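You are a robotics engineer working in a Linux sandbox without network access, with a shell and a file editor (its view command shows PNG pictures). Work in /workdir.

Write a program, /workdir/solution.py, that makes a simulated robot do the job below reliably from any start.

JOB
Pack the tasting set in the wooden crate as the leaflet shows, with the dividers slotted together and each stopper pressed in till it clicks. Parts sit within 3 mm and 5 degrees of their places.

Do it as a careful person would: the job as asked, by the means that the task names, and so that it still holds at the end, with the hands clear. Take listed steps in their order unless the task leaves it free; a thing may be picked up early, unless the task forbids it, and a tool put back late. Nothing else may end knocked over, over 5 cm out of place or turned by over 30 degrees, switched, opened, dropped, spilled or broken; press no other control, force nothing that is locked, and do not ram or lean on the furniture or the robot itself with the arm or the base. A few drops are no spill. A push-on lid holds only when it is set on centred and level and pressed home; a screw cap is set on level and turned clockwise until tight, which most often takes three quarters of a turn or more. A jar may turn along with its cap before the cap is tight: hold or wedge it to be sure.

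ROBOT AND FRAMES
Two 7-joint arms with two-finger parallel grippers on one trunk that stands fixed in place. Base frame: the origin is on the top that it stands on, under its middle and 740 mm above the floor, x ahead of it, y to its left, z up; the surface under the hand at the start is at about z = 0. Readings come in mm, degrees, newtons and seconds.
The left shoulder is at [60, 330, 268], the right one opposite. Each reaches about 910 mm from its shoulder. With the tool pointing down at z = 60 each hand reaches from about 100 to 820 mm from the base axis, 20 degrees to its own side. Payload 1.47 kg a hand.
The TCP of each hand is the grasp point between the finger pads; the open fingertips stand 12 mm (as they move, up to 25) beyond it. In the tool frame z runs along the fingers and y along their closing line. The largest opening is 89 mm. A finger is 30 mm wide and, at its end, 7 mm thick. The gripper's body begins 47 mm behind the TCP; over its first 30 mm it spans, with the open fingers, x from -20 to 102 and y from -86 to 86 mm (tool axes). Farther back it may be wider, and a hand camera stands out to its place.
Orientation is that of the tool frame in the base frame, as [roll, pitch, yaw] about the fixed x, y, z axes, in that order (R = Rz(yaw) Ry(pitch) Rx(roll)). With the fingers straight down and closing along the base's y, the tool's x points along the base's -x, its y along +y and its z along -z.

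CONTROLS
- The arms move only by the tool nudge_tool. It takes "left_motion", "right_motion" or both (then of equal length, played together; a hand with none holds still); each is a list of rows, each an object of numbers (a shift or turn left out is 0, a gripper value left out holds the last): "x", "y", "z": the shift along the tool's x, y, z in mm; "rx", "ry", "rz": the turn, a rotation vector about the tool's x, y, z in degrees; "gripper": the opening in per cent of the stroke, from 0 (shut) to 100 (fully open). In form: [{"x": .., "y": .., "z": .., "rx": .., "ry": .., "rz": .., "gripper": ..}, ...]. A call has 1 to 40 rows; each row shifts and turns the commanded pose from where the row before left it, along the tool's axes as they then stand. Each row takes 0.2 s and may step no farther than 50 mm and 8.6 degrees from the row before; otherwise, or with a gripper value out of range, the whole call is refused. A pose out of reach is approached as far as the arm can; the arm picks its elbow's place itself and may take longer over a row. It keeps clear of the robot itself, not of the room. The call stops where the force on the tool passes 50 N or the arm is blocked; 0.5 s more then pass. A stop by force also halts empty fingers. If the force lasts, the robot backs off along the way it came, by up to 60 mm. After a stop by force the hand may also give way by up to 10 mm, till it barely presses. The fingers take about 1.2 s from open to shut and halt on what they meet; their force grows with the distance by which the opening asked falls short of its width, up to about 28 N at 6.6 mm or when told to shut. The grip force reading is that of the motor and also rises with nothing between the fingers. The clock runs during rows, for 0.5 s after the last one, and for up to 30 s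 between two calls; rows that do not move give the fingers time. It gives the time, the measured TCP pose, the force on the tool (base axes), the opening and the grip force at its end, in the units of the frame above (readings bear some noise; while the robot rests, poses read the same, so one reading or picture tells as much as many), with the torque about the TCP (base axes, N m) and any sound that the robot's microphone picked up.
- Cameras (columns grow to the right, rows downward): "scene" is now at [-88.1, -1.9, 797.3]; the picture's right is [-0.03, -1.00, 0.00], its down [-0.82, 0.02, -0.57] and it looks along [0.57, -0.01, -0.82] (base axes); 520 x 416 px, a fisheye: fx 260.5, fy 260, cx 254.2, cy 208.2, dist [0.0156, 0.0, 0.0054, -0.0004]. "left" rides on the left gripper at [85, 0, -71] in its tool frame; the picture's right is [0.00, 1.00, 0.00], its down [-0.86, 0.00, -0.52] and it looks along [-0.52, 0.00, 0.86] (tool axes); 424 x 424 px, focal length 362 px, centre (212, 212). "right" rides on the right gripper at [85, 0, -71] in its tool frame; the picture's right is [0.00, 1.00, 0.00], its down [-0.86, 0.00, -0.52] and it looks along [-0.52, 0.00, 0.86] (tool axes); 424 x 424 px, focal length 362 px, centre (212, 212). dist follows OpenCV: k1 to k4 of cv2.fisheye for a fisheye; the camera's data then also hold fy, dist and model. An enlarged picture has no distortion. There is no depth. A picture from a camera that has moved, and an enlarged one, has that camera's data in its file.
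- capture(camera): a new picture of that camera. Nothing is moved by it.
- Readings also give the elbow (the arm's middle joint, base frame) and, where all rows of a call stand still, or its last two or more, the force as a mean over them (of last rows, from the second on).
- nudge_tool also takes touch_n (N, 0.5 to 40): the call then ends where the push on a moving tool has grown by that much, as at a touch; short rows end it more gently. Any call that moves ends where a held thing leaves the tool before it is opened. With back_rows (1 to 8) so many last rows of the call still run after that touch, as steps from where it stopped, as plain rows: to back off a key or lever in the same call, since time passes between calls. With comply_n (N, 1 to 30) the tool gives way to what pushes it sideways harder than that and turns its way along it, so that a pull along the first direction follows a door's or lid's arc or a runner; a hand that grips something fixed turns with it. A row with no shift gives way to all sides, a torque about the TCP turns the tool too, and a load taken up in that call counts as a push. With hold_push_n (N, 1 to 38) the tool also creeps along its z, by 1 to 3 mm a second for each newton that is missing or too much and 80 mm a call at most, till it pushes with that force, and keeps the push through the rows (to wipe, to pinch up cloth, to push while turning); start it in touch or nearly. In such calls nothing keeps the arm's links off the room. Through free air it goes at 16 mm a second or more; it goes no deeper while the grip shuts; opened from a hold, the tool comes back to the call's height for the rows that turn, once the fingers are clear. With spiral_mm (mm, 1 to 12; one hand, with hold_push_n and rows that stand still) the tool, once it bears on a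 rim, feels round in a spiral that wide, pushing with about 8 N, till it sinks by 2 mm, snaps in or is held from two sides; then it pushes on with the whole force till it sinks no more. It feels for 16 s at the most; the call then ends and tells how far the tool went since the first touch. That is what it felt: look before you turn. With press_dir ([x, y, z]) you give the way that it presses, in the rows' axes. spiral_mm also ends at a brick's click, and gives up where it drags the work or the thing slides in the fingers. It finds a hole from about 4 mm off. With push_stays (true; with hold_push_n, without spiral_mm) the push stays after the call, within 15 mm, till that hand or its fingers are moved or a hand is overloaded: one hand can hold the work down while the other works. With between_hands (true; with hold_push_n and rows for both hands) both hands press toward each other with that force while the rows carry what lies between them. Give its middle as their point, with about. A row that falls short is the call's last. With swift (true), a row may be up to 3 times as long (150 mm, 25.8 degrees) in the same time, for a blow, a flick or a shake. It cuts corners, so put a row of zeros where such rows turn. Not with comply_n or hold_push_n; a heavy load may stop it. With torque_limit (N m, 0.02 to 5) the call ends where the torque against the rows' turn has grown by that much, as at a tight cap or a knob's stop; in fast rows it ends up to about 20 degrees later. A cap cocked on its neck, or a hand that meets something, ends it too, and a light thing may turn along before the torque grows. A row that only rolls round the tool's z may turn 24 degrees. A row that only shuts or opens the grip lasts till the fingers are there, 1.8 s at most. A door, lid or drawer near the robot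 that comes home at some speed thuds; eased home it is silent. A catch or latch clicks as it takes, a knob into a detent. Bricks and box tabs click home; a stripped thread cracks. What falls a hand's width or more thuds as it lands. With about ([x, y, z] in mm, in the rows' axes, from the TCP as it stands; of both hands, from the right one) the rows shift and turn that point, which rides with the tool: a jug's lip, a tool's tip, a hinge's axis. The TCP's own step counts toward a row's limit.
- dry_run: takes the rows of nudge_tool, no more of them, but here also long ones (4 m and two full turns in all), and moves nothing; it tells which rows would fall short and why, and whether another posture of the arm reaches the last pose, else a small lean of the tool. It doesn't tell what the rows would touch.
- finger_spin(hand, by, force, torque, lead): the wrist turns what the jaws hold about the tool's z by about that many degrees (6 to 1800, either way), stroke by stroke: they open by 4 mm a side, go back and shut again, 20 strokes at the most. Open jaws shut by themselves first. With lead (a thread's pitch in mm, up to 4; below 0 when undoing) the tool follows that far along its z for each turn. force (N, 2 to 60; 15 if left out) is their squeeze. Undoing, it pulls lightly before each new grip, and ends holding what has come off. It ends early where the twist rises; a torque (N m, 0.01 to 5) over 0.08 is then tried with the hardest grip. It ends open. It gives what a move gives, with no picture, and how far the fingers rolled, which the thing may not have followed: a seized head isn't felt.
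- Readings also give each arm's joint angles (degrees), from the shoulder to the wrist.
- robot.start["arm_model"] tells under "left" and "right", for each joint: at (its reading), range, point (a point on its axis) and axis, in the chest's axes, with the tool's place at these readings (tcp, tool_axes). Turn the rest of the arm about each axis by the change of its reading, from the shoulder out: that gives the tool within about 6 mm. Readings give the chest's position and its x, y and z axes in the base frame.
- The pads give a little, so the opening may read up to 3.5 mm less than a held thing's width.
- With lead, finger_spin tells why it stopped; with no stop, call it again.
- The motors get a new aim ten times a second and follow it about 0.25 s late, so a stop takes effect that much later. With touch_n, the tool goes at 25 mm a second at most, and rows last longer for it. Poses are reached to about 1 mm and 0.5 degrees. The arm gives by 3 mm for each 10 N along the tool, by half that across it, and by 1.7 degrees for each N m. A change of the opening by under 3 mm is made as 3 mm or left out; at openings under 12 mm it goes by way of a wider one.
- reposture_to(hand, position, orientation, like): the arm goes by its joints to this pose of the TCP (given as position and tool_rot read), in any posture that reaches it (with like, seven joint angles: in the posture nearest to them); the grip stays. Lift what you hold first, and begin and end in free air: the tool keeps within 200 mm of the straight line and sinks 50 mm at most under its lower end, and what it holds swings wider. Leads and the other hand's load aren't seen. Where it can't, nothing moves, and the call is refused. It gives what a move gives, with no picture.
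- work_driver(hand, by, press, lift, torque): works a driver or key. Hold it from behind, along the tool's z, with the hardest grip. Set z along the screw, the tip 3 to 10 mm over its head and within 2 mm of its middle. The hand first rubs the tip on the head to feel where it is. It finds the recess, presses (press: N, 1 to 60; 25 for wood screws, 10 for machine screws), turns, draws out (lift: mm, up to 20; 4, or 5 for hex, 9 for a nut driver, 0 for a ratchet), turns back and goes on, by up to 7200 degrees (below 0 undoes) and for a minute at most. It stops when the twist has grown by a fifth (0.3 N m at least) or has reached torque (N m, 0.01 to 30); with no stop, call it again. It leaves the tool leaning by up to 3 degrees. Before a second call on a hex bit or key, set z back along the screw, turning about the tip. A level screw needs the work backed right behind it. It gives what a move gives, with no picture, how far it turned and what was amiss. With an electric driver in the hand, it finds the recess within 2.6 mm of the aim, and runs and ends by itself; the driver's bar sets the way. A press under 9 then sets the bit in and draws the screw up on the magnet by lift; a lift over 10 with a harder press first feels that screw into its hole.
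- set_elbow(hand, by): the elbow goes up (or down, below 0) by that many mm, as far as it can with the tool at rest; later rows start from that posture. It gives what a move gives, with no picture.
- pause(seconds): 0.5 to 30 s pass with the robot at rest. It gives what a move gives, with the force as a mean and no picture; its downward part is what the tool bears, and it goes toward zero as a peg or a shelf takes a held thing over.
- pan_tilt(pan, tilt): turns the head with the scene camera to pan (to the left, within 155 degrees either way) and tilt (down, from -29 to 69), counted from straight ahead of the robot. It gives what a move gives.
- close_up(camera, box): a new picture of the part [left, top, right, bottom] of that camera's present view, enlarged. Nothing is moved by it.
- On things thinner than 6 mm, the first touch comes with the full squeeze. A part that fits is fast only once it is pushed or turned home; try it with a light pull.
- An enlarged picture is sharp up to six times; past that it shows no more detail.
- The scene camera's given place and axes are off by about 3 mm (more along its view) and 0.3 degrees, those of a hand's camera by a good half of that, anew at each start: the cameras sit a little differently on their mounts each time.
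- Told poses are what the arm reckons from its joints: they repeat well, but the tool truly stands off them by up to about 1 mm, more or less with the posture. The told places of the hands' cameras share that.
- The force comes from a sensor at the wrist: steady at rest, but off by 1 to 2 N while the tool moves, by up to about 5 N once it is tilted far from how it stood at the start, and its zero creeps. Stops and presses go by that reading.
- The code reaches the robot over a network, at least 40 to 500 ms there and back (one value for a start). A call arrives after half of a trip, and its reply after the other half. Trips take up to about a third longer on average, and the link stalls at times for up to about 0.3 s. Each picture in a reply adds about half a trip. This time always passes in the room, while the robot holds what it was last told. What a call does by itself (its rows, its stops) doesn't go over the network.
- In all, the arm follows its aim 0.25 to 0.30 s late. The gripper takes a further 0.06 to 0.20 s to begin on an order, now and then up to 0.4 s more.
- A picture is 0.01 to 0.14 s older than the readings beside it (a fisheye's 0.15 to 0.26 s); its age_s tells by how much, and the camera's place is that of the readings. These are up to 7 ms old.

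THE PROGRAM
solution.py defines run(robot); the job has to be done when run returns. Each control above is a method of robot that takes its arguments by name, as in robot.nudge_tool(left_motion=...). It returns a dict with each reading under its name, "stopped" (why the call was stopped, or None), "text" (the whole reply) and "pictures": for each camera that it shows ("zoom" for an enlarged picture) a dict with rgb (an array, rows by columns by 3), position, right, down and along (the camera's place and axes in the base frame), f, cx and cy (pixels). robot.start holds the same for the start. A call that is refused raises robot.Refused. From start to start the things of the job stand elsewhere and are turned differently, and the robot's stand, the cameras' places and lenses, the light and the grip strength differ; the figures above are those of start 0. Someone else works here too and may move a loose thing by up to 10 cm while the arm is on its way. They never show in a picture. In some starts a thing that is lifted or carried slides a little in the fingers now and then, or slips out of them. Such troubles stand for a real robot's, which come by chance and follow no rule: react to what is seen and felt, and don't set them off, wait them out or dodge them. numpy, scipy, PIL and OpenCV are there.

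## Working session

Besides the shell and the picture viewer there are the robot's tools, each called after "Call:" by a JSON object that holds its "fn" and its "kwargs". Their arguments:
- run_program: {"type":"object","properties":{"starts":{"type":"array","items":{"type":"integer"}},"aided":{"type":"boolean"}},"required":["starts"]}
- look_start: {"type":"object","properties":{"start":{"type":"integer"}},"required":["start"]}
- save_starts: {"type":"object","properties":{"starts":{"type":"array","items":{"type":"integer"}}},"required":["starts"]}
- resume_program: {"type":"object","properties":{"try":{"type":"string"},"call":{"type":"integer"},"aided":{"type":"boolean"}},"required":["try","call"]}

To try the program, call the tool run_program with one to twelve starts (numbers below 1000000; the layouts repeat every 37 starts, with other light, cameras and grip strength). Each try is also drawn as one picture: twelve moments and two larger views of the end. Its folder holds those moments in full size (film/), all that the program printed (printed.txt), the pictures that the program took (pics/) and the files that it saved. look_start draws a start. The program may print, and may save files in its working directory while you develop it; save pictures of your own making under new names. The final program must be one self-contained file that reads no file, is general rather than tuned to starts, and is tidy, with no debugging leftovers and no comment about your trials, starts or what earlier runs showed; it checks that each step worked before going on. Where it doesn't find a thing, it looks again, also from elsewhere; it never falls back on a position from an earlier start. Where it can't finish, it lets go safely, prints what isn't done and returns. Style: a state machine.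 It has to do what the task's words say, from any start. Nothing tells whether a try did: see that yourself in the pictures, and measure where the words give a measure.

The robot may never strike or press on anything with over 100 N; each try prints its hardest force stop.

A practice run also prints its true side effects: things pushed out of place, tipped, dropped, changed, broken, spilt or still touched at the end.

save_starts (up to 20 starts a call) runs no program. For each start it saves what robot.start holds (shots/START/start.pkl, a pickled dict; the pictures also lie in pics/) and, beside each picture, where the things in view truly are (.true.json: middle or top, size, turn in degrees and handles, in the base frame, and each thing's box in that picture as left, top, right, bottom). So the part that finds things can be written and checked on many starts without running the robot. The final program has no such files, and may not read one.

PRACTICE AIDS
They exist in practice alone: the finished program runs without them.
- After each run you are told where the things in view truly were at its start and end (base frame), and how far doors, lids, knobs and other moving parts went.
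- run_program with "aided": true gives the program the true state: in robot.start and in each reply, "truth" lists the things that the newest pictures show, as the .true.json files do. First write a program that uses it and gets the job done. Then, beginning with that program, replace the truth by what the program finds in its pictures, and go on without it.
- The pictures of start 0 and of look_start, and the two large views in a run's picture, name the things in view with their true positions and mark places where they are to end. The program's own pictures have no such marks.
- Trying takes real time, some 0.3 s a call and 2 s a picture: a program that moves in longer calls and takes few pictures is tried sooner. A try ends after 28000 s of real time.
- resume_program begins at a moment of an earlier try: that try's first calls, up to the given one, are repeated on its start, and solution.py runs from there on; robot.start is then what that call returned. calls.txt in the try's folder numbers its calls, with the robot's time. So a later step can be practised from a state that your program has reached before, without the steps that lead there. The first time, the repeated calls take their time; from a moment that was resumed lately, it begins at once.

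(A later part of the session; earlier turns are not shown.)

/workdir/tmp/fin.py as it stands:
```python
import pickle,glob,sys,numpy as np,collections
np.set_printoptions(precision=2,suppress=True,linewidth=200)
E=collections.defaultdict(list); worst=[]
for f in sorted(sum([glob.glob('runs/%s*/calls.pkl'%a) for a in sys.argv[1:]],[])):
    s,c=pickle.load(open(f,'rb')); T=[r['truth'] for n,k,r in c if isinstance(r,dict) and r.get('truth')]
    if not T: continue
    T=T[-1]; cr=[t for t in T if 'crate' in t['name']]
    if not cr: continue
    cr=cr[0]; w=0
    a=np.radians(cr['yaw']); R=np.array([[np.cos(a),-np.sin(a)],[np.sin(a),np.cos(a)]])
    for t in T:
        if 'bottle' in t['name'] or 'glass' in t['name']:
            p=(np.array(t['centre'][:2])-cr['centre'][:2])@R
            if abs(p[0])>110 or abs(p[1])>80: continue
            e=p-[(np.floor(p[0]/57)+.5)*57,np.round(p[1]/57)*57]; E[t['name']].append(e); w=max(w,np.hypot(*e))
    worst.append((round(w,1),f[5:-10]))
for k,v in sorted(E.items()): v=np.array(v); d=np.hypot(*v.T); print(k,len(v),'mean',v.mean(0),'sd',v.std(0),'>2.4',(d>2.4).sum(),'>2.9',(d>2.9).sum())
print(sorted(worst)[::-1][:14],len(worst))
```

Call:
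{"fn": "run_program", "kwargs": {"starts": [245,246,248,249,250,251,252,253], "aided": true}}

```text
start 245: the program ran to its end; ended at 2149 s after 1191 calls; force stops 0; side effects: none; picture: runs/047_start245/film.png
truly, at the start (base frame, mm): wooden crate middle [365.0, 80.0, 35.0], turned -90.0 degrees; long divider middle [405.0, 348.0, 32.0], turned -90.0 degrees; long divider middle [445.0, 348.0, 32.0], turned -90.0 degrees; short divider middle [285.0, 340.0, 32.0], turned -90.0 degrees; short divider middle [325.0, 340.0, 32.0], turned -90.0 degrees; short divider middle [365.0, 340.0, 32.0], turned -90.0 degrees; blue bottle middle [331.0, -281.0, 57.0], turned -95.0 degrees; blue shot glass middle [270.0, -92.0, 39.0], turned 90.0 degrees; blue shot glass middle [357.0, -156.0, 39.0], turned 90.0 degrees; blue shot glass middle [425.0, -249.0, 39.0], turned -177.0 degrees; green bottle middle [567.0, -300.0, 22.0], turned -93.0 degrees; green shot glass middle [117.0, -168.0, 30.0], turned 26.0 degrees; green shot glass middle [357.0, -92.0, 39.0], turned 90.0 degrees; green shot glass middle [566.0, -196.0, 20.0], turned 110.0 degrees; orange bottle middle [215.0, -387.0, 22.0], turned 10.0 degrees; orange shot glass middle [432.0, -80.0, 39.0], turned 90.0 degrees
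truly, at the end (base frame, mm): wooden crate middle [366.0, 81.0, 35.0], turned -90.0 degrees; long divider middle [395.0, 80.0, 38.0], turned -90.0 degrees; long divider middle [338.0, 80.0, 38.0], turned -90.0 degrees; short divider middle [366.0, 137.0, 38.0], turned -180.0 degrees; short divider middle [367.0, 80.0, 38.0], turned -180.0 degrees; short divider middle [366.0, 23.0, 38.0], turned 180.0 degrees; blue bottle middle [423.0, 168.0, 63.0], turned -95.0 degrees; blue shot glass middle [424.0, 109.0, 45.0], turned 90.0 degrees; blue shot glass middle [424.0, 52.0, 45.0], turned 76.0 degrees; blue shot glass middle [423.0, -5.0, 45.0], turned -87.0 degrees; green bottle middle [367.0, 167.0, 63.0], turned 175.0 degrees; green shot glass middle [367.0, 51.0, 45.0], turned 40.0 degrees; green shot glass middle [367.0, 109.0, 45.0], turned 89.0 degrees; green shot glass middle [566.0, -196.0, 20.0], turned 110.0 degrees; orange bottle middle [309.0, 165.0, 63.0], turned 101.0 degrees; orange shot glass middle [309.0, 109.0, 45.0], turned 105.0 degrees
Trouble in state choose: nothing of this step can be reached
Trouble in state choose: nothing of this step can be reached
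Trouble in state choose: nothing of this step can be reached
Not done: green glass not packed
calls 1191 clock 2148.7 cpu 105

start 246: the program ran to its end; ended at 1972 s after 1189 calls; force stops 0; side effects: none; picture: runs/047_start246/film.png
truly, at the start (base frame, mm): wooden crate middle [315.0, 80.0, 35.0], turned -90.0 degrees; long divider middle [355.0, 348.0, 32.0], turned -90.0 degrees; long divider middle [395.0, 348.0, 32.0], turned -90.0 degrees; short divider middle [235.0, 340.0, 32.0], turned -90.0 degrees; short divider middle [275.0, 340.0, 32.0], turned -90.0 degrees; short divider middle [315.0, 340.0, 32.0], turned -90.0 degrees; blue bottle middle [325.0, -309.0, 57.0], turned -29.0 degrees; blue shot glass middle [99.0, -104.0, 30.0], turned 65.0 degrees; blue shot glass middle [247.0, -131.0, 39.0], turned 71.0 degrees; blue shot glass middle [521.0, -199.0, 20.0], turned -109.0 degrees; green bottle middle [434.0, -295.0, 57.0], turned 158.0 degrees; green shot glass middle [198.0, -203.0, 39.0], turned 110.0 degrees; green shot glass middle [307.0, -92.0, 39.0], turned 90.0 degrees; green shot glass middle [394.0, -156.0, 39.0], turned 90.0 degrees; orange bottle middle [220.0, -284.0, 57.0], turned 90.0 degrees; orange shot glass middle [416.0, -85.0, 39.0], turned -19.0 degrees
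truly, at the end (base frame, mm): wooden crate middle [316.0, 81.0, 35.0], turned -90.0 degrees; long divider middle [345.0, 82.0, 38.0], turned -90.0 degrees; long divider middle [288.0, 82.0, 38.0], turned -90.0 degrees; short divider middle [316.0, 138.0, 38.0], turned -180.0 degrees; short divider middle [317.0, 82.0, 38.0], turned -180.0 degrees; short divider middle [317.0, 25.0, 38.0], turned -180.0 degrees; blue bottle middle [374.0, 166.0, 63.0], turned -30.0 degrees; blue shot glass middle [373.0, 53.0, 45.0], turned 170.0 degrees; blue shot glass middle [372.0, 109.0, 45.0], turned 71.0 degrees; blue shot glass middle [374.0, -6.0, 45.0], turned -109.0 degrees; green bottle middle [317.0, 167.0, 63.0], turned 158.0 degrees; green shot glass middle [316.0, -6.0, 45.0], turned 110.0 degrees; green shot glass middle [315.0, 109.0, 45.0], turned 120.0 degrees; green shot glass middle [316.0, 53.0, 45.0], turned 105.0 degrees; orange bottle middle [260.0, 166.0, 63.0], turned 90.0 degrees; orange shot glass middle [259.0, 109.0, 45.0], turned -34.0 degrees
Trouble in state take: stopped in row 5 (right hand): the held thing left the tool; the commanded pose is now the measured one
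The tasting set is packed.
calls 1189 clock 1971.7 cpu 87

start 248: the program ran to its end; ended at 2547 s after 1315 calls; force stops 0; side effects: none; picture: runs/047_start248/film.png
truly, at the start (base frame, mm): wooden crate middle [365.0, 30.0, 35.0], turned -90.0 degrees; long divider middle [405.0, 298.0, 32.0], turned -90.0 degrees; long divider middle [445.0, 298.0, 32.0], turned -90.0 degrees; short divider middle [285.0, 290.0, 32.0], turned -90.0 degrees; short divider middle [325.0, 290.0, 32.0], turned -90.0 degrees; short divider middle [365.0, 290.0, 32.0], turned -90.0 degrees; blue bottle middle [566.0, -343.0, 22.0], turned 93.0 degrees; blue shot glass middle [182.0, -194.0, 34.0], turned 76.0 degrees; blue shot glass middle [357.0, -206.0, 39.0], turned 90.0 degrees; blue shot glass middle [444.0, -270.0, 39.0], turned 90.0 degrees; green bottle middle [431.0, -345.0, 57.0], turned 110.0 degrees; green shot glass middle [270.0, -270.0, 39.0], turned 90.0 degrees; green shot glass middle [357.0, -142.0, 39.0], turned 90.0 degrees; green shot glass middle [444.0, -206.0, 39.0], turned 90.0 degrees; orange bottle middle [270.0, -334.0, 57.0], turned 90.0 degrees; orange shot glass middle [444.0, -142.0, 39.0], turned 90.0 degrees
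truly, at the end (base frame, mm): wooden crate middle [369.0, 31.0, 35.0], turned -90.0 degrees; long divider middle [398.0, 30.0, 38.0], turned -90.0 degrees; long divider middle [341.0, 30.0, 38.0], turned -90.0 degrees; short divider middle [370.0, 87.0, 38.0], turned -180.0 degrees; short divider middle [370.0, 30.0, 38.0], turned 180.0 degrees; short divider middle [370.0, -28.0, 38.0], turned -180.0 degrees; blue bottle middle [426.0, 118.0, 63.0], turned -71.0 degrees; blue shot glass middle [426.0, -54.0, 45.0], turned 122.0 degrees; blue shot glass middle [426.0, 59.0, 45.0], turned 90.0 degrees; blue shot glass middle [427.0, 2.0, 45.0], turned 120.0 degrees; green bottle middle [369.0, 117.0, 63.0], turned -175.0 degrees; green shot glass middle [369.0, -54.0, 45.0], turned 75.0 degrees; green shot glass middle [371.0, 59.0, 45.0], turned 120.0 degrees; green shot glass middle [369.0, 2.0, 45.0], turned 150.0 degrees; orange bottle middle [312.0, 116.0, 63.0], turned 90.0 degrees; orange shot glass middle [312.0, 59.0, 45.0], turned 75.0 degrees
Trouble in state take: the stopper isn't seen where it was
The tasting set is packed.
calls 1315 clock 2546.8 cpu 102

start 249: the program ran to its end; ended at 2153 s after 1265 calls; force stops 0; side effects: none; picture: runs/047_start249/film.png
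truly, at the start (base frame, mm): wooden crate middle [365.0, 30.0, 35.0], turned -90.0 degrees; long divider middle [405.0, 298.0, 32.0], turned -90.0 degrees; long divider middle [445.0, 298.0, 32.0], turned -90.0 degrees; short divider middle [285.0, 290.0, 32.0], turned -90.0 degrees; short divider middle [325.0, 290.0, 32.0], turned -90.0 degrees; short divider middle [365.0, 290.0, 32.0], turned -90.0 degrees; blue bottle middle [418.0, -425.0, 22.0], turned -177.0 degrees; blue shot glass middle [186.0, -325.0, 34.0], turned -145.0 degrees; blue shot glass middle [357.0, -206.0, 39.0], turned 90.0 degrees; blue shot glass middle [291.0, -185.0, 39.0], turned 39.0 degrees; green bottle middle [483.0, -340.0, 57.0], turned 173.0 degrees; green shot glass middle [270.0, -270.0, 39.0], turned 90.0 degrees; green shot glass middle [357.0, -142.0, 39.0], turned 90.0 degrees; green shot glass middle [561.0, -247.0, 20.0], turned -78.0 degrees; orange bottle middle [286.0, -353.0, 57.0], turned -163.0 degrees; orange shot glass middle [435.0, -175.0, 39.0], turned 148.0 degrees
truly, at the end (base frame, mm): wooden crate middle [365.0, 31.0, 35.0], turned -90.0 degrees; long divider middle [394.0, 31.0, 38.0], turned -90.0 degrees; long divider middle [337.0, 31.0, 38.0], turned -90.0 degrees; short divider middle [365.0, 88.0, 38.0], turned -180.0 degrees; short divider middle [365.0, 31.0, 38.0], turned 180.0 degrees; short divider middle [366.0, -26.0, 38.0], turned 180.0 degrees; blue bottle middle [423.0, 118.0, 63.0], turned 168.0 degrees; blue shot glass middle [422.0, -54.0, 45.0], turned -70.0 degrees; blue shot glass middle [422.0, 2.0, 45.0], turned 90.0 degrees; blue shot glass middle [423.0, 59.0, 45.0], turned 39.0 degrees; green bottle middle [365.0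, 117.0, 63.0], turned 173.0 degrees; green shot glass middle [366.0, 3.0, 45.0], turned 45.0 degrees; green shot glass middle [366.0, 59.0, 45.0], turned 90.0 degrees; green shot glass middle [365.0, -55.0, 45.0], turned -24.0 degrees; orange bottle middle [308.0, 117.0, 63.0], turned -163.0 degrees; orange shot glass middle [309.0, 59.0, 45.0], turned 178.0 degrees
The tasting set is packed.
calls 1265 clock 2153.2 cpu 107

start 250: the program ran to its end; ended at 2259 s after 1254 calls; force stops 0; side effects: none; picture: runs/047_start250/film.png
truly, at the start (base frame, mm): wooden crate middle [365.0, 150.0, 35.0], turned 0.0 degrees; long divider middle [405.0, 398.0, 32.0], turned -90.0 degrees; long divider middle [445.0, 398.0, 32.0], turned -90.0 degrees; short divider middle [285.0, 390.0, 32.0], turned -90.0 degrees; short divider middle [325.0, 390.0, 32.0], turned -90.0 degrees; short divider middle [365.0, 390.0, 32.0], turned -90.0 degrees; blue bottle middle [382.0, -257.0, 57.0], turned 169.0 degrees; blue shot glass middle [134.0, -57.0, 30.0], turned -173.0 degrees; blue shot glass middle [385.0, -104.0, 39.0], turned -81.0 degrees; blue shot glass middle [445.0, -320.0, 19.0], turned -9.0 degrees; green bottle middle [562.0, -177.0, 22.0], turned 93.0 degrees; green shot glass middle [156.0, -141.0, 30.0], turned 149.0 degrees; green shot glass middle [357.0, -42.0, 39.0], turned 90.0 degrees; green shot glass middle [444.0, -106.0, 39.0], turned 90.0 degrees; orange bottle middle [142.0, -241.0, 48.0], turned -115.0 degrees; orange shot glass middle [444.0, -42.0, 39.0], turned 90.0 degrees
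truly, at the end (base frame, mm): wooden crate middle [366.0, 151.0, 35.0], turned 0.0 degrees; long divider middle [366.0, 122.0, 38.0], turned 180.0 degrees; long divider middle [367.0, 179.0, 38.0], turned 180.0 degrees; short divider middle [310.0, 151.0, 38.0], turned -90.0 degrees; short divider middle [367.0, 151.0, 38.0], turned -91.0 degrees; short divider middle [424.0, 150.0, 38.0], turned -91.0 degrees; blue bottle middle [281.0, 209.0, 63.0], turned 169.0 degrees; blue shot glass middle [395.0, 207.0, 45.0], turned -173.0 degrees; blue shot glass middle [339.0, 207.0, 45.0], turned -81.0 degrees; blue shot glass middle [452.0, 206.0, 45.0], turned 26.0 degrees; green bottle middle [281.0, 152.0, 63.0], turned 140.0 degrees; green shot glass middle [450.0, 151.0, 45.0], turned -106.0 degrees; green shot glass middle [336.0, 151.0, 45.0], turned 91.0 degrees; green shot glass middle [395.0, 151.0, 45.0], turned 151.0 degrees; orange bottle middle [280.0, 95.0, 63.0], turned -115.0 degrees; orange shot glass middle [338.0, 94.0, 45.0], turned -165.0 degrees
Trouble in state take: stopped in row 5 (right hand): the held thing left the tool; the commanded pose is now the measured one
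Trouble in state take: stopped in row 5 (right hand): the held thing left the tool; the commanded pose is now the measured one
Trouble in state take: stopped in row 5 (right hand): the held thing left the tool; the commanded pose is now the measured one
The tasting set is packed.
calls 1254 clock 2258.9 cpu 112

start 251: the program ran to its end; ended at 1702 s after 1043 calls; force stops 0; side effects: none; picture: runs/047_start251/film.png
truly, at the start (base frame, mm): wooden crate middle [315.0, 130.0, 35.0], turned -90.0 degrees; long divider middle [355.0, 398.0, 32.0], turned -90.0 degrees; long divider middle [395.0, 398.0, 32.0], turned -90.0 degrees; short divider middle [235.0, 390.0, 32.0], turned -90.0 degrees; short divider middle [275.0, 390.0, 32.0], turned -90.0 degrees; short divider middle [315.0, 390.0, 32.0], turned -90.0 degrees; blue bottle middle [306.0, -267.0, 57.0], turned -148.0 degrees; blue shot glass middle [220.0, -42.0, 39.0], turned 90.0 degrees; blue shot glass middle [307.0, -106.0, 39.0], turned 90.0 degrees; blue shot glass middle [508.0, -200.0, 20.0], turned -105.0 degrees; green bottle middle [384.0, -247.0, 57.0], turned 77.0 degrees; green shot glass middle [95.0, -115.0, 20.0], turned 75.0 degrees; green shot glass middle [326.0, -47.0, 39.0], turned -5.0 degrees; green shot glass middle [377.0, -136.0, 39.0], turned 150.0 degrees; orange bottle middle [203.0, -246.0, 57.0], turned 133.0 degrees; orange shot glass middle [394.0, -42.0, 39.0], turned 90.0 degrees
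truly, at the end (base frame, mm): wooden crate middle [318.0, 131.0, 35.0], turned -90.0 degrees; long divider middle [347.0, 130.0, 38.0], turned -90.0 degrees; long divider middle [290.0, 130.0, 38.0], turned -90.0 degrees; short divider middle [319.0, 187.0, 38.0], turned 180.0 degrees; short divider middle [319.0, 130.0, 38.0], turned -180.0 degrees; short divider middle [319.0, 73.0, 38.0], turned -180.0 degrees; blue bottle middle [375.0, 218.0, 63.0], turned -150.0 degrees; blue shot glass middle [376.0, 159.0, 45.0], turned 90.0 degrees; blue shot glass middle [375.0, 101.0, 45.0], turned 90.0 degrees; blue shot glass middle [376.0, 45.0, 45.0], turned -91.0 degrees; green bottle middle [318.0, 218.0, 63.0], turned 76.0 degrees; green shot glass middle [319.0, 45.0, 45.0], turned -33.0 degrees; green shot glass middle [317.0, 159.0, 45.0], turned 25.0 degrees; green shot glass middle [318.0, 102.0, 45.0], turned 179.0 degrees; orange bottle middle [262.0, 218.0, 63.0], turned 133.0 degrees; orange shot glass middle [261.0, 158.0, 45.0], turned 166.0 degrees
Trouble in state take: stopped in row 5 (right hand): the held thing left the tool; the commanded pose is now the measured one
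The tasting set is packed.
calls 1043 clock 1701.4 cpu 75

start 252: the program ran to its end; ended at 1911 s after 1273 calls; force stops 0; side effects: none; picture: runs/047_start252/film.png
truly, at the start (base frame, mm): wooden crate middle [365.0, 130.0, 35.0], turned -90.0 degrees; long divider middle [405.0, 398.0, 32.0], turned -90.0 degrees; long divider middle [445.0, 398.0, 32.0], turned -90.0 degrees; short divider middle [285.0, 390.0, 32.0], turned -90.0 degrees; short divider middle [325.0, 390.0, 32.0], turned -90.0 degrees; short divider middle [365.0, 390.0, 32.0], turned -90.0 degrees; blue bottle middle [339.0, -256.0, 57.0], turned 19.0 degrees; blue shot glass middle [263.0, -117.0, 39.0], turned 66.0 degrees; blue shot glass middle [357.0, -106.0, 39.0], turned 90.0 degrees; blue shot glass middle [444.0, -170.0, 39.0], turned 90.0 degrees; green bottle middle [419.0, -323.0, 22.0], turned -1.0 degrees; green shot glass middle [127.0, -61.0, 30.0], turned -159.0 degrees; green shot glass middle [357.0, -42.0, 39.0], turned 90.0 degrees; green shot glass middle [559.0, -140.0, 20.0], turned -97.0 degrees; orange bottle middle [222.0, -328.0, 22.0], turned 7.0 degrees; orange shot glass middle [444.0, -42.0, 39.0], turned 90.0 degrees
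truly, at the end (base frame, mm): wooden crate middle [367.0, 130.0, 35.0], turned -90.0 degrees; long divider middle [396.0, 129.0, 38.0], turned -90.0 degrees; long divider middle [339.0, 129.0, 38.0], turned -90.0 degrees; short divider middle [367.0, 186.0, 38.0], turned 180.0 degrees; short divider middle [368.0, 129.0, 38.0], turned -180.0 degrees; short divider middle [367.0, 73.0, 38.0], turned 180.0 degrees; blue bottle middle [424.0, 216.0, 63.0], turned 19.0 degrees; blue shot glass middle [424.0, 101.0, 45.0], turned 80.0 degrees; blue shot glass middle [423.0, 159.0, 45.0], turned 89.0 degrees; blue shot glass middle [425.0, 45.0, 45.0], turned 75.0 degrees; green bottle middle [366.0, 216.0, 63.0], turned -26.0 degrees; green shot glass middle [368.0, 103.0, 45.0], turned -129.0 degrees; green shot glass middle [367.0, 159.0, 45.0], turned 75.0 degrees; green shot glass middle [367.0, 46.0, 45.0], turned 12.0 degrees; orange bottle middle [310.0, 217.0, 63.0], turned 64.0 degrees; orange shot glass middle [310.0, 159.0, 45.0], turned 14.0 degrees
Not done: orange glass not centred
calls 1273 clock 1910.6 cpu 99

start 253: the program ran to its end; ended at 1948 s after 1276 calls; force stops 0; side effects: none; picture: runs/047_start253/film.png
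truly, at the start (base frame, mm): wooden crate middle [315.0, 80.0, 35.0], turned -90.0 degrees; long divider middle [355.0, 348.0, 32.0], turned -90.0 degrees; long divider middle [395.0, 348.0, 32.0], turned -90.0 degrees; short divider middle [235.0, 340.0, 32.0], turned -90.0 degrees; short divider middle [275.0, 340.0, 32.0], turned -90.0 degrees; short divider middle [315.0, 340.0, 32.0], turned -90.0 degrees; blue bottle middle [320.0, -304.0, 57.0], turned 139.0 degrees; blue shot glass middle [220.0, -92.0, 39.0], turned 90.0 degrees; blue shot glass middle [307.0, -156.0, 39.0], turned 90.0 degrees; blue shot glass middle [394.0, -220.0, 39.0], turned 90.0 degrees; green bottle middle [477.0, -371.0, 22.0], turned 24.0 degrees; green shot glass middle [110.0, -168.0, 19.0], turned 81.0 degrees; green shot glass middle [307.0, -92.0, 39.0], turned 90.0 degrees; green shot glass middle [505.0, -204.0, 19.0], turned 101.0 degrees; orange bottle middle [160.0, -389.0, 22.0], turned -2.0 degrees; orange shot glass middle [409.0, -127.0, 39.0], turned 110.0 degrees
truly, at the end (base frame, mm): wooden crate middle [316.0, 81.0, 35.0], turned -90.0 degrees; long divider middle [345.0, 82.0, 38.0], turned -90.0 degrees; long divider middle [288.0, 82.0, 38.0], turned -90.0 degrees; short divider middle [317.0, 139.0, 38.0], turned -180.0 degrees; short divider middle [316.0, 82.0, 38.0], turned 180.0 degrees; short divider middle [317.0, 25.0, 38.0], turned 180.0 degrees; blue bottle middle [375.0, 167.0, 63.0], turned 139.0 degrees; blue shot glass middle [374.0, 108.0, 45.0], turned 90.0 degrees; blue shot glass middle [373.0, 51.0, 45.0], turned 75.0 degrees; blue shot glass middle [373.0, -5.0, 45.0], turned 90.0 degrees; green bottle middle [316.0, 167.0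, 63.0], turned -15.0 degrees; green shot glass middle [315.0, 52.0, 45.0], turned -125.0 degrees; green shot glass middle [315.0, 110.0, 45.0], turned 90.0 degrees; green shot glass middle [316.0, -5.0, 45.0], turned 109.0 degrees; orange bottle middle [260.0, 167.0, 63.0], turned 49.0 degrees; orange shot glass middle [260.0, 109.0, 45.0], turned 109.0 degrees
The tasting set is packed.
calls 1276 clock 1948.3 cpu 106
```

```bash
cd /workdir; grep -n "566\|TROUBLE\|plan green glass\|NO WAY\|NO ROUTE\|DRY" runs/047_start245/log.txt | cut -c1-260 | head -80
```

```text
107:372/729   fit track green bottle [ 566.6 -299.8   20.9] ax [1.0, -0.04, 0.04] moved [-0.6  0.2  0. ] 0deg q0.62 err [-0.4  0.2 -1.1] tilt 90
227:681/1245   plan green glass [356.5 -91.9  39. ] ax [0.0, 0.0, 1.0] right b0 w44 c0/1/1 lean 0/0 way [0. 0. 1.] to green glass [365.9 109.3  46. ] ax [0.0, 0.0, 1.0]
275:832/1481   DRY left hand would fall short: row 33, 34 (row 33: the arm would meet the other arm; short by 3.0 mm and 1.0 degrees; no clear posture reaches the last pose from here; it does with the tool turned by [-13.0, -7.0, 0.0] degrees about the base ax
276:832/1481   NO WAY [ 234.7 -216.4  150.2]
280:836/1486   DRY left hand would fall short: row 34 (row 34: the arm would meet the other arm; short by 18.0 mm and 3.0 degrees; no clear posture reaches the last pose from here; it does with the tool turned by [7.0, 13.0, 0.0] degrees about the base axes)
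281:836/1486   NO WAY [ 234.7 -216.4  150.2]
294:873/1566   REPOSTURE left
302:902/1612   plan green glass [ 117.  -168.3   30. ] ax [0.0, 0.0, 1.0] left b0 w44 c0/10/9 lean 0/0 way [0. 0. 1.] to green glass [365.9  52.2  46. ] ax [0.0, 0.0, 1.0]
311:937/1681   plan green glass [ 565.8 -195.9   18.7] ax [1.0, 0.03, 0.05] None
312:937/1681   plan green glass [ 565.8 -195.9   18.7] ax [1.0, 0.03, 0.05] None
313:937/1681 TROUBLE choose nothing of this step can be reached
323:979/1764   plan green glass [ 565.7 -195.8   18.7] ax [1.0, 0.04, 0.05] None
324:979/1764   plan green glass [ 565.7 -195.8   18.7] ax [1.0, 0.04, 0.05] None
325:979/1764 TROUBLE choose nothing of this step can be reached
336:1022/1850   plan green glass [ 565.7 -196.3   18.7] ax [1.0, 0.04, 0.05] None
337:1022/1850   plan green glass [ 565.7 -196.3   18.7] ax [1.0, 0.04, 0.05] None
338:1022/1850 TROUBLE choose nothing of this step can be reached
369:1109/2013   plan green glass [366.1  52.   45. ] ax [0.0, 0.0, 1.0] right b0 w44 c0/7/7 lean 0/0 way [0. 0. 1.] to green glass [366.1  52.   45. ] ax [0.0, 0.0, 1.0]
```

```bash
cd /workdir && grep -n "offset orange glass\|STATE centre\|STATE review\|plan orange glass" runs/047_start252/log.txt | cut -c1-220 | head -80; python3 tmp/fin.py 047; grep -c "STATE centre" runs/047*/log.txt runs/046*/log.txt
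```

```text
227:688/1079 STATE centre cpu 50
273:792/1201   plan orange glass [444.2 -42.3  39. ] ax [0.0, 0.0, 1.0] right b0 w44 c0/0/8 lean 0/0 way [0. 0. 1.] to orange glass [310.5 159.2  46. ] ax [0.0, 0.0, 1.0]
282:821/1238   offset orange glass [ 0.7 -0.2] q0.48 err [ 0.2 -1.2  0. ] tilt 0
306:881/1311   plan orange glass [ 356.7 -170.3   39. ] ax [0.0, 0.0, 1.0] right b0 w44 c0/1/1 lean 0/0 way [0. 0. 1.] to orange glass [309.9 101.5  46. ] ax [0.0, 0.0, 1.0]
314:908/1343   offset orange glass [-0.2 -0.6] q0.47 err [ -0.3 -57.3   0. ] tilt 0
338:962/1408   plan orange glass [ 105.8 -151.3   30. ] ax [0.0, 0.0, 1.0] left b0 w44 c0/4/6 lean 0/0 way [0. 0. 1.] to orange glass [310.5  44.7  46. ] ax [0.0, 0.0, 1.0]
348:999/1466   offset orange glass [-0.1  0.9] q0.46 err [   0.6 -114.1    0. ] tilt 0
380:1104/1639 STATE review cpu 75
388:1123/1665   offset orange glass [1.2 0.1] q0.45 err [ 0.8 -0.8  0. ] tilt 0
391:1123/1665   offset orange glass [-2.4  1.1] q0.44 err [  1.4 -54.1   0. ] tilt 0
394:1123/1665   offset orange glass [-0.3  1.8] q0.45 err [   1.5 -113.3    0. ] tilt 0
397:1123/1665 STATE centre cpu 78
398:1123/1665   plan orange glass [310.2 102.5  45. ] ax [0.0, 0.0, 1.0] right b0 w44 c0/10/10 lean 0/0 way [0. 0. 1.] to orange glass [310.2 102.5  45. ] ax [0.0, 0.0, 1.0]
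400:1131/1677   offset orange glass [ 0.  -0.8] q0.46 err [ -0.6 -56.6   0. ] tilt 0
402:1131/1677 STATE centre cpu 79
403:1131/1677   plan orange glass [309.9  45.4  45. ] ax [0.0, 0.0, 1.0] right b0 w44 c0/7/7 lean 0/0 way [0. 0. 1.] to orange glass [309.9  45.4  45. ] ax [0.0, 0.0, 1.0]
405:1137/1682   offset orange glass [-0.4  0.4] q0.45 err [   0.6 -113.5    0. ] tilt 0
407:1137/1682 STATE review cpu 79
415:1156/1717   offset orange glass [-0.7  3.2] q0.44 err [3.7 0.7 0. ] tilt 0
418:1156/1717   offset orange glass [-0.4  1.2] q0.41 err [  1.5 -56.6   0. ] tilt 0
421:1156/1717   offset orange glass [0.3 0.7] q0.45 err [   0.7 -114.3    0. ] tilt 0
424:1156/1717 STATE centre cpu 82
425:1156/1717   plan orange glass [310.5 159.   45. ] ax [0.0, 0.0, 1.0] right b0 w44 c0/10/10 lean 0/0 way [0. 0. 1.] to orange glass [310.5 159.   45. ] ax [0.0, 0.0, 1.0]
427:1163/1725   offset orange glass [ 0.  -0.5] q0.44 err [ 0.  -0.1  0. ] tilt 0
429:1163/1725 STATE review cpu 83
437:1182/1760   offset orange glass [-0.7  3.3] q0.45 err [3.9 0.6 0. ] tilt 0
440:1182/1760   offset orange glass [-0.4  1.3] q0.42 err [  1.6 -56.7   0. ] tilt 0
443:1182/1760   offset orange glass [0.3 0.7] q0.45 err [   0.7 -114.5    0. ] tilt 0
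446:1182/1760 STATE centre cpu 86
447:1182/1760   plan orange glass [310.6 158.9  45. ] ax [0.0, 0.0, 1.0] right b0 w44 c0/10/10 lean 0/0 way [0. 0. 1.] to orange glass [310.6 158.9  45. ] ax [0.0, 0.0, 1.0]
449:1188/1766   offset orange glass [ 0.8 -0.8] q0.44 err [-0.6 -0.9  0. ] tilt 0
451:1188/1766 STATE review cpu 87
458:1208/1802   offset orange glass [-0.5  3.1] q0.45 err [3.8 0.4 0. ] tilt 0
461:1208/1802   offset orange glass [-1.3  1.6] q0.41 err [  2.  -55.8   0. ] tilt 0
464:1208/1802   offset orange glass [0.4 0.8] q0.45 err [   0.9 -114.5    0. ] tilt 0
467:1208/1802 STATE centre cpu 90
468:1208/1802   plan orange glass [310.7 158.9  45. ] ax [0.0, 0.0, 1.0] right b0 w44 c0/10/10 lean 0/0 way [0. 0. 1.] to orange glass [310.7 158.9  45. ] ax [0.0, 0.0, 1.0]
470:1214/1809   offset orange glass [ 0.6 -0.8] q0.44 err [-0.3 -0.7  0. ] tilt 0
472:1214/1809 STATE centre cpu 91
473:1214/1809   plan orange glass [310.2 101.9  45. ] ax [0.0, 0.0, 1.0] right b0 w44 c0/7/7 lean 0/0 way [0. 0. 1.] to orange glass [310.2 101.9  45. ] ax [0.0, 0.0, 1.0]
475:1220/1814   offset orange glass [-0.3 -0.8] q0.46 err [ -0.4 -56.5   0. ] tilt 0
477:1220/1814 STATE review cpu 92
484:1241/1850   offset orange glass [-0.6  3.2] q0.44 err [3.7 0.7 0. ] tilt 0
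487:1241/1850   offset orange glass [ 0.2 -1.3] q0.41 err [ -1.  -57.1   0. ] tilt 0
490:1241/1850   offset orange glass [0.2 0.8] q0.45 err [   0.8 -114.1    0. ] tilt 0
493:1241/1850 STATE centre cpu 95
494:1241/1850   plan orange glass [310.5 159.1  45. ] ax [0.0, 0.0, 1.0] right b0 w44 c0/10/10 lean 0/0 way [0. 0. 1.] to orange glass [310.5 159.1  45. ] ax [0.0, 0.0, 1.0]
496:1248/1858   offset orange glass [ 0.1 -0.4] q0.44 err [ 0.1 -0.1  0. ] tilt 0
498:1248/1858 STATE review cpu 96
506:1267/1893   offset orange glass [-0.6  3. ] q0.44 err [3.5 0.9 0. ] tilt 0
509:1267/1893   offset orange glass [ 0.1 -1.5] q0.41 err [ -1.3 -56.8   0. ] tilt 0
512:1267/1893   offset orange glass [0.3 0.8] q0.46 err [   0.7 -114.     0. ] tilt 0
blue bottle 8 mean [-0.75  0.63] sd [0.83 0.7 ] >2.4 0 >2.9 0
blue shot glass 24 mean [0.5  0.12] sd [0.65 0.83] >2.4 0 >2.9 0
green bottle 8 mean [-0.5   0.25] sd [0.5  0.66] >2.4 0 >2.9 0
green shot glass 23 mean [0.02 0.17] sd [0.88 0.76] >2.4 0 >2.9 0
orange bottle 8 mean [-0.25  0.5 ] sd [0.97 0.5 ] >2.4 0 >2.9 0
orange shot glass 8 mean [0.5  0.25] sd [0.5  0.43] >2.4 0 >2.9 0
[(np.float64(2.1), '047_start253'), (np.float64(2.1), '047_start250'), (np.float64(2.1), '047_start248'), (np.float64(1.8), '047_start252'), (np.float64(1.8), '047_start251'), (np.float64(1.8), '047_start249'), (np.float64(1.8), '047_start246'), (np.float64(1.8), '047_start245')] 8
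runs/047_start245/log.txt:5
runs/047_start246/log.txt:5
runs/047_start248/log.txt:8
runs/047_start249/log.txt:8
runs/047_start250/log.txt:1
runs/047_start251/log.txt:0
runs/047_start252/log.txt:8
runs/047_start253/log.txt:9
runs/046_start237/log.txt:0
runs/046_start238/log.txt:1
runs/046_start239/log.txt:1
runs/046_start240/log.txt:2
runs/046_start241/log.txt:2
runs/046_start242/log.txt:0
runs/046_start243/log.txt:0
runs/046_start244/log.txt:1
```

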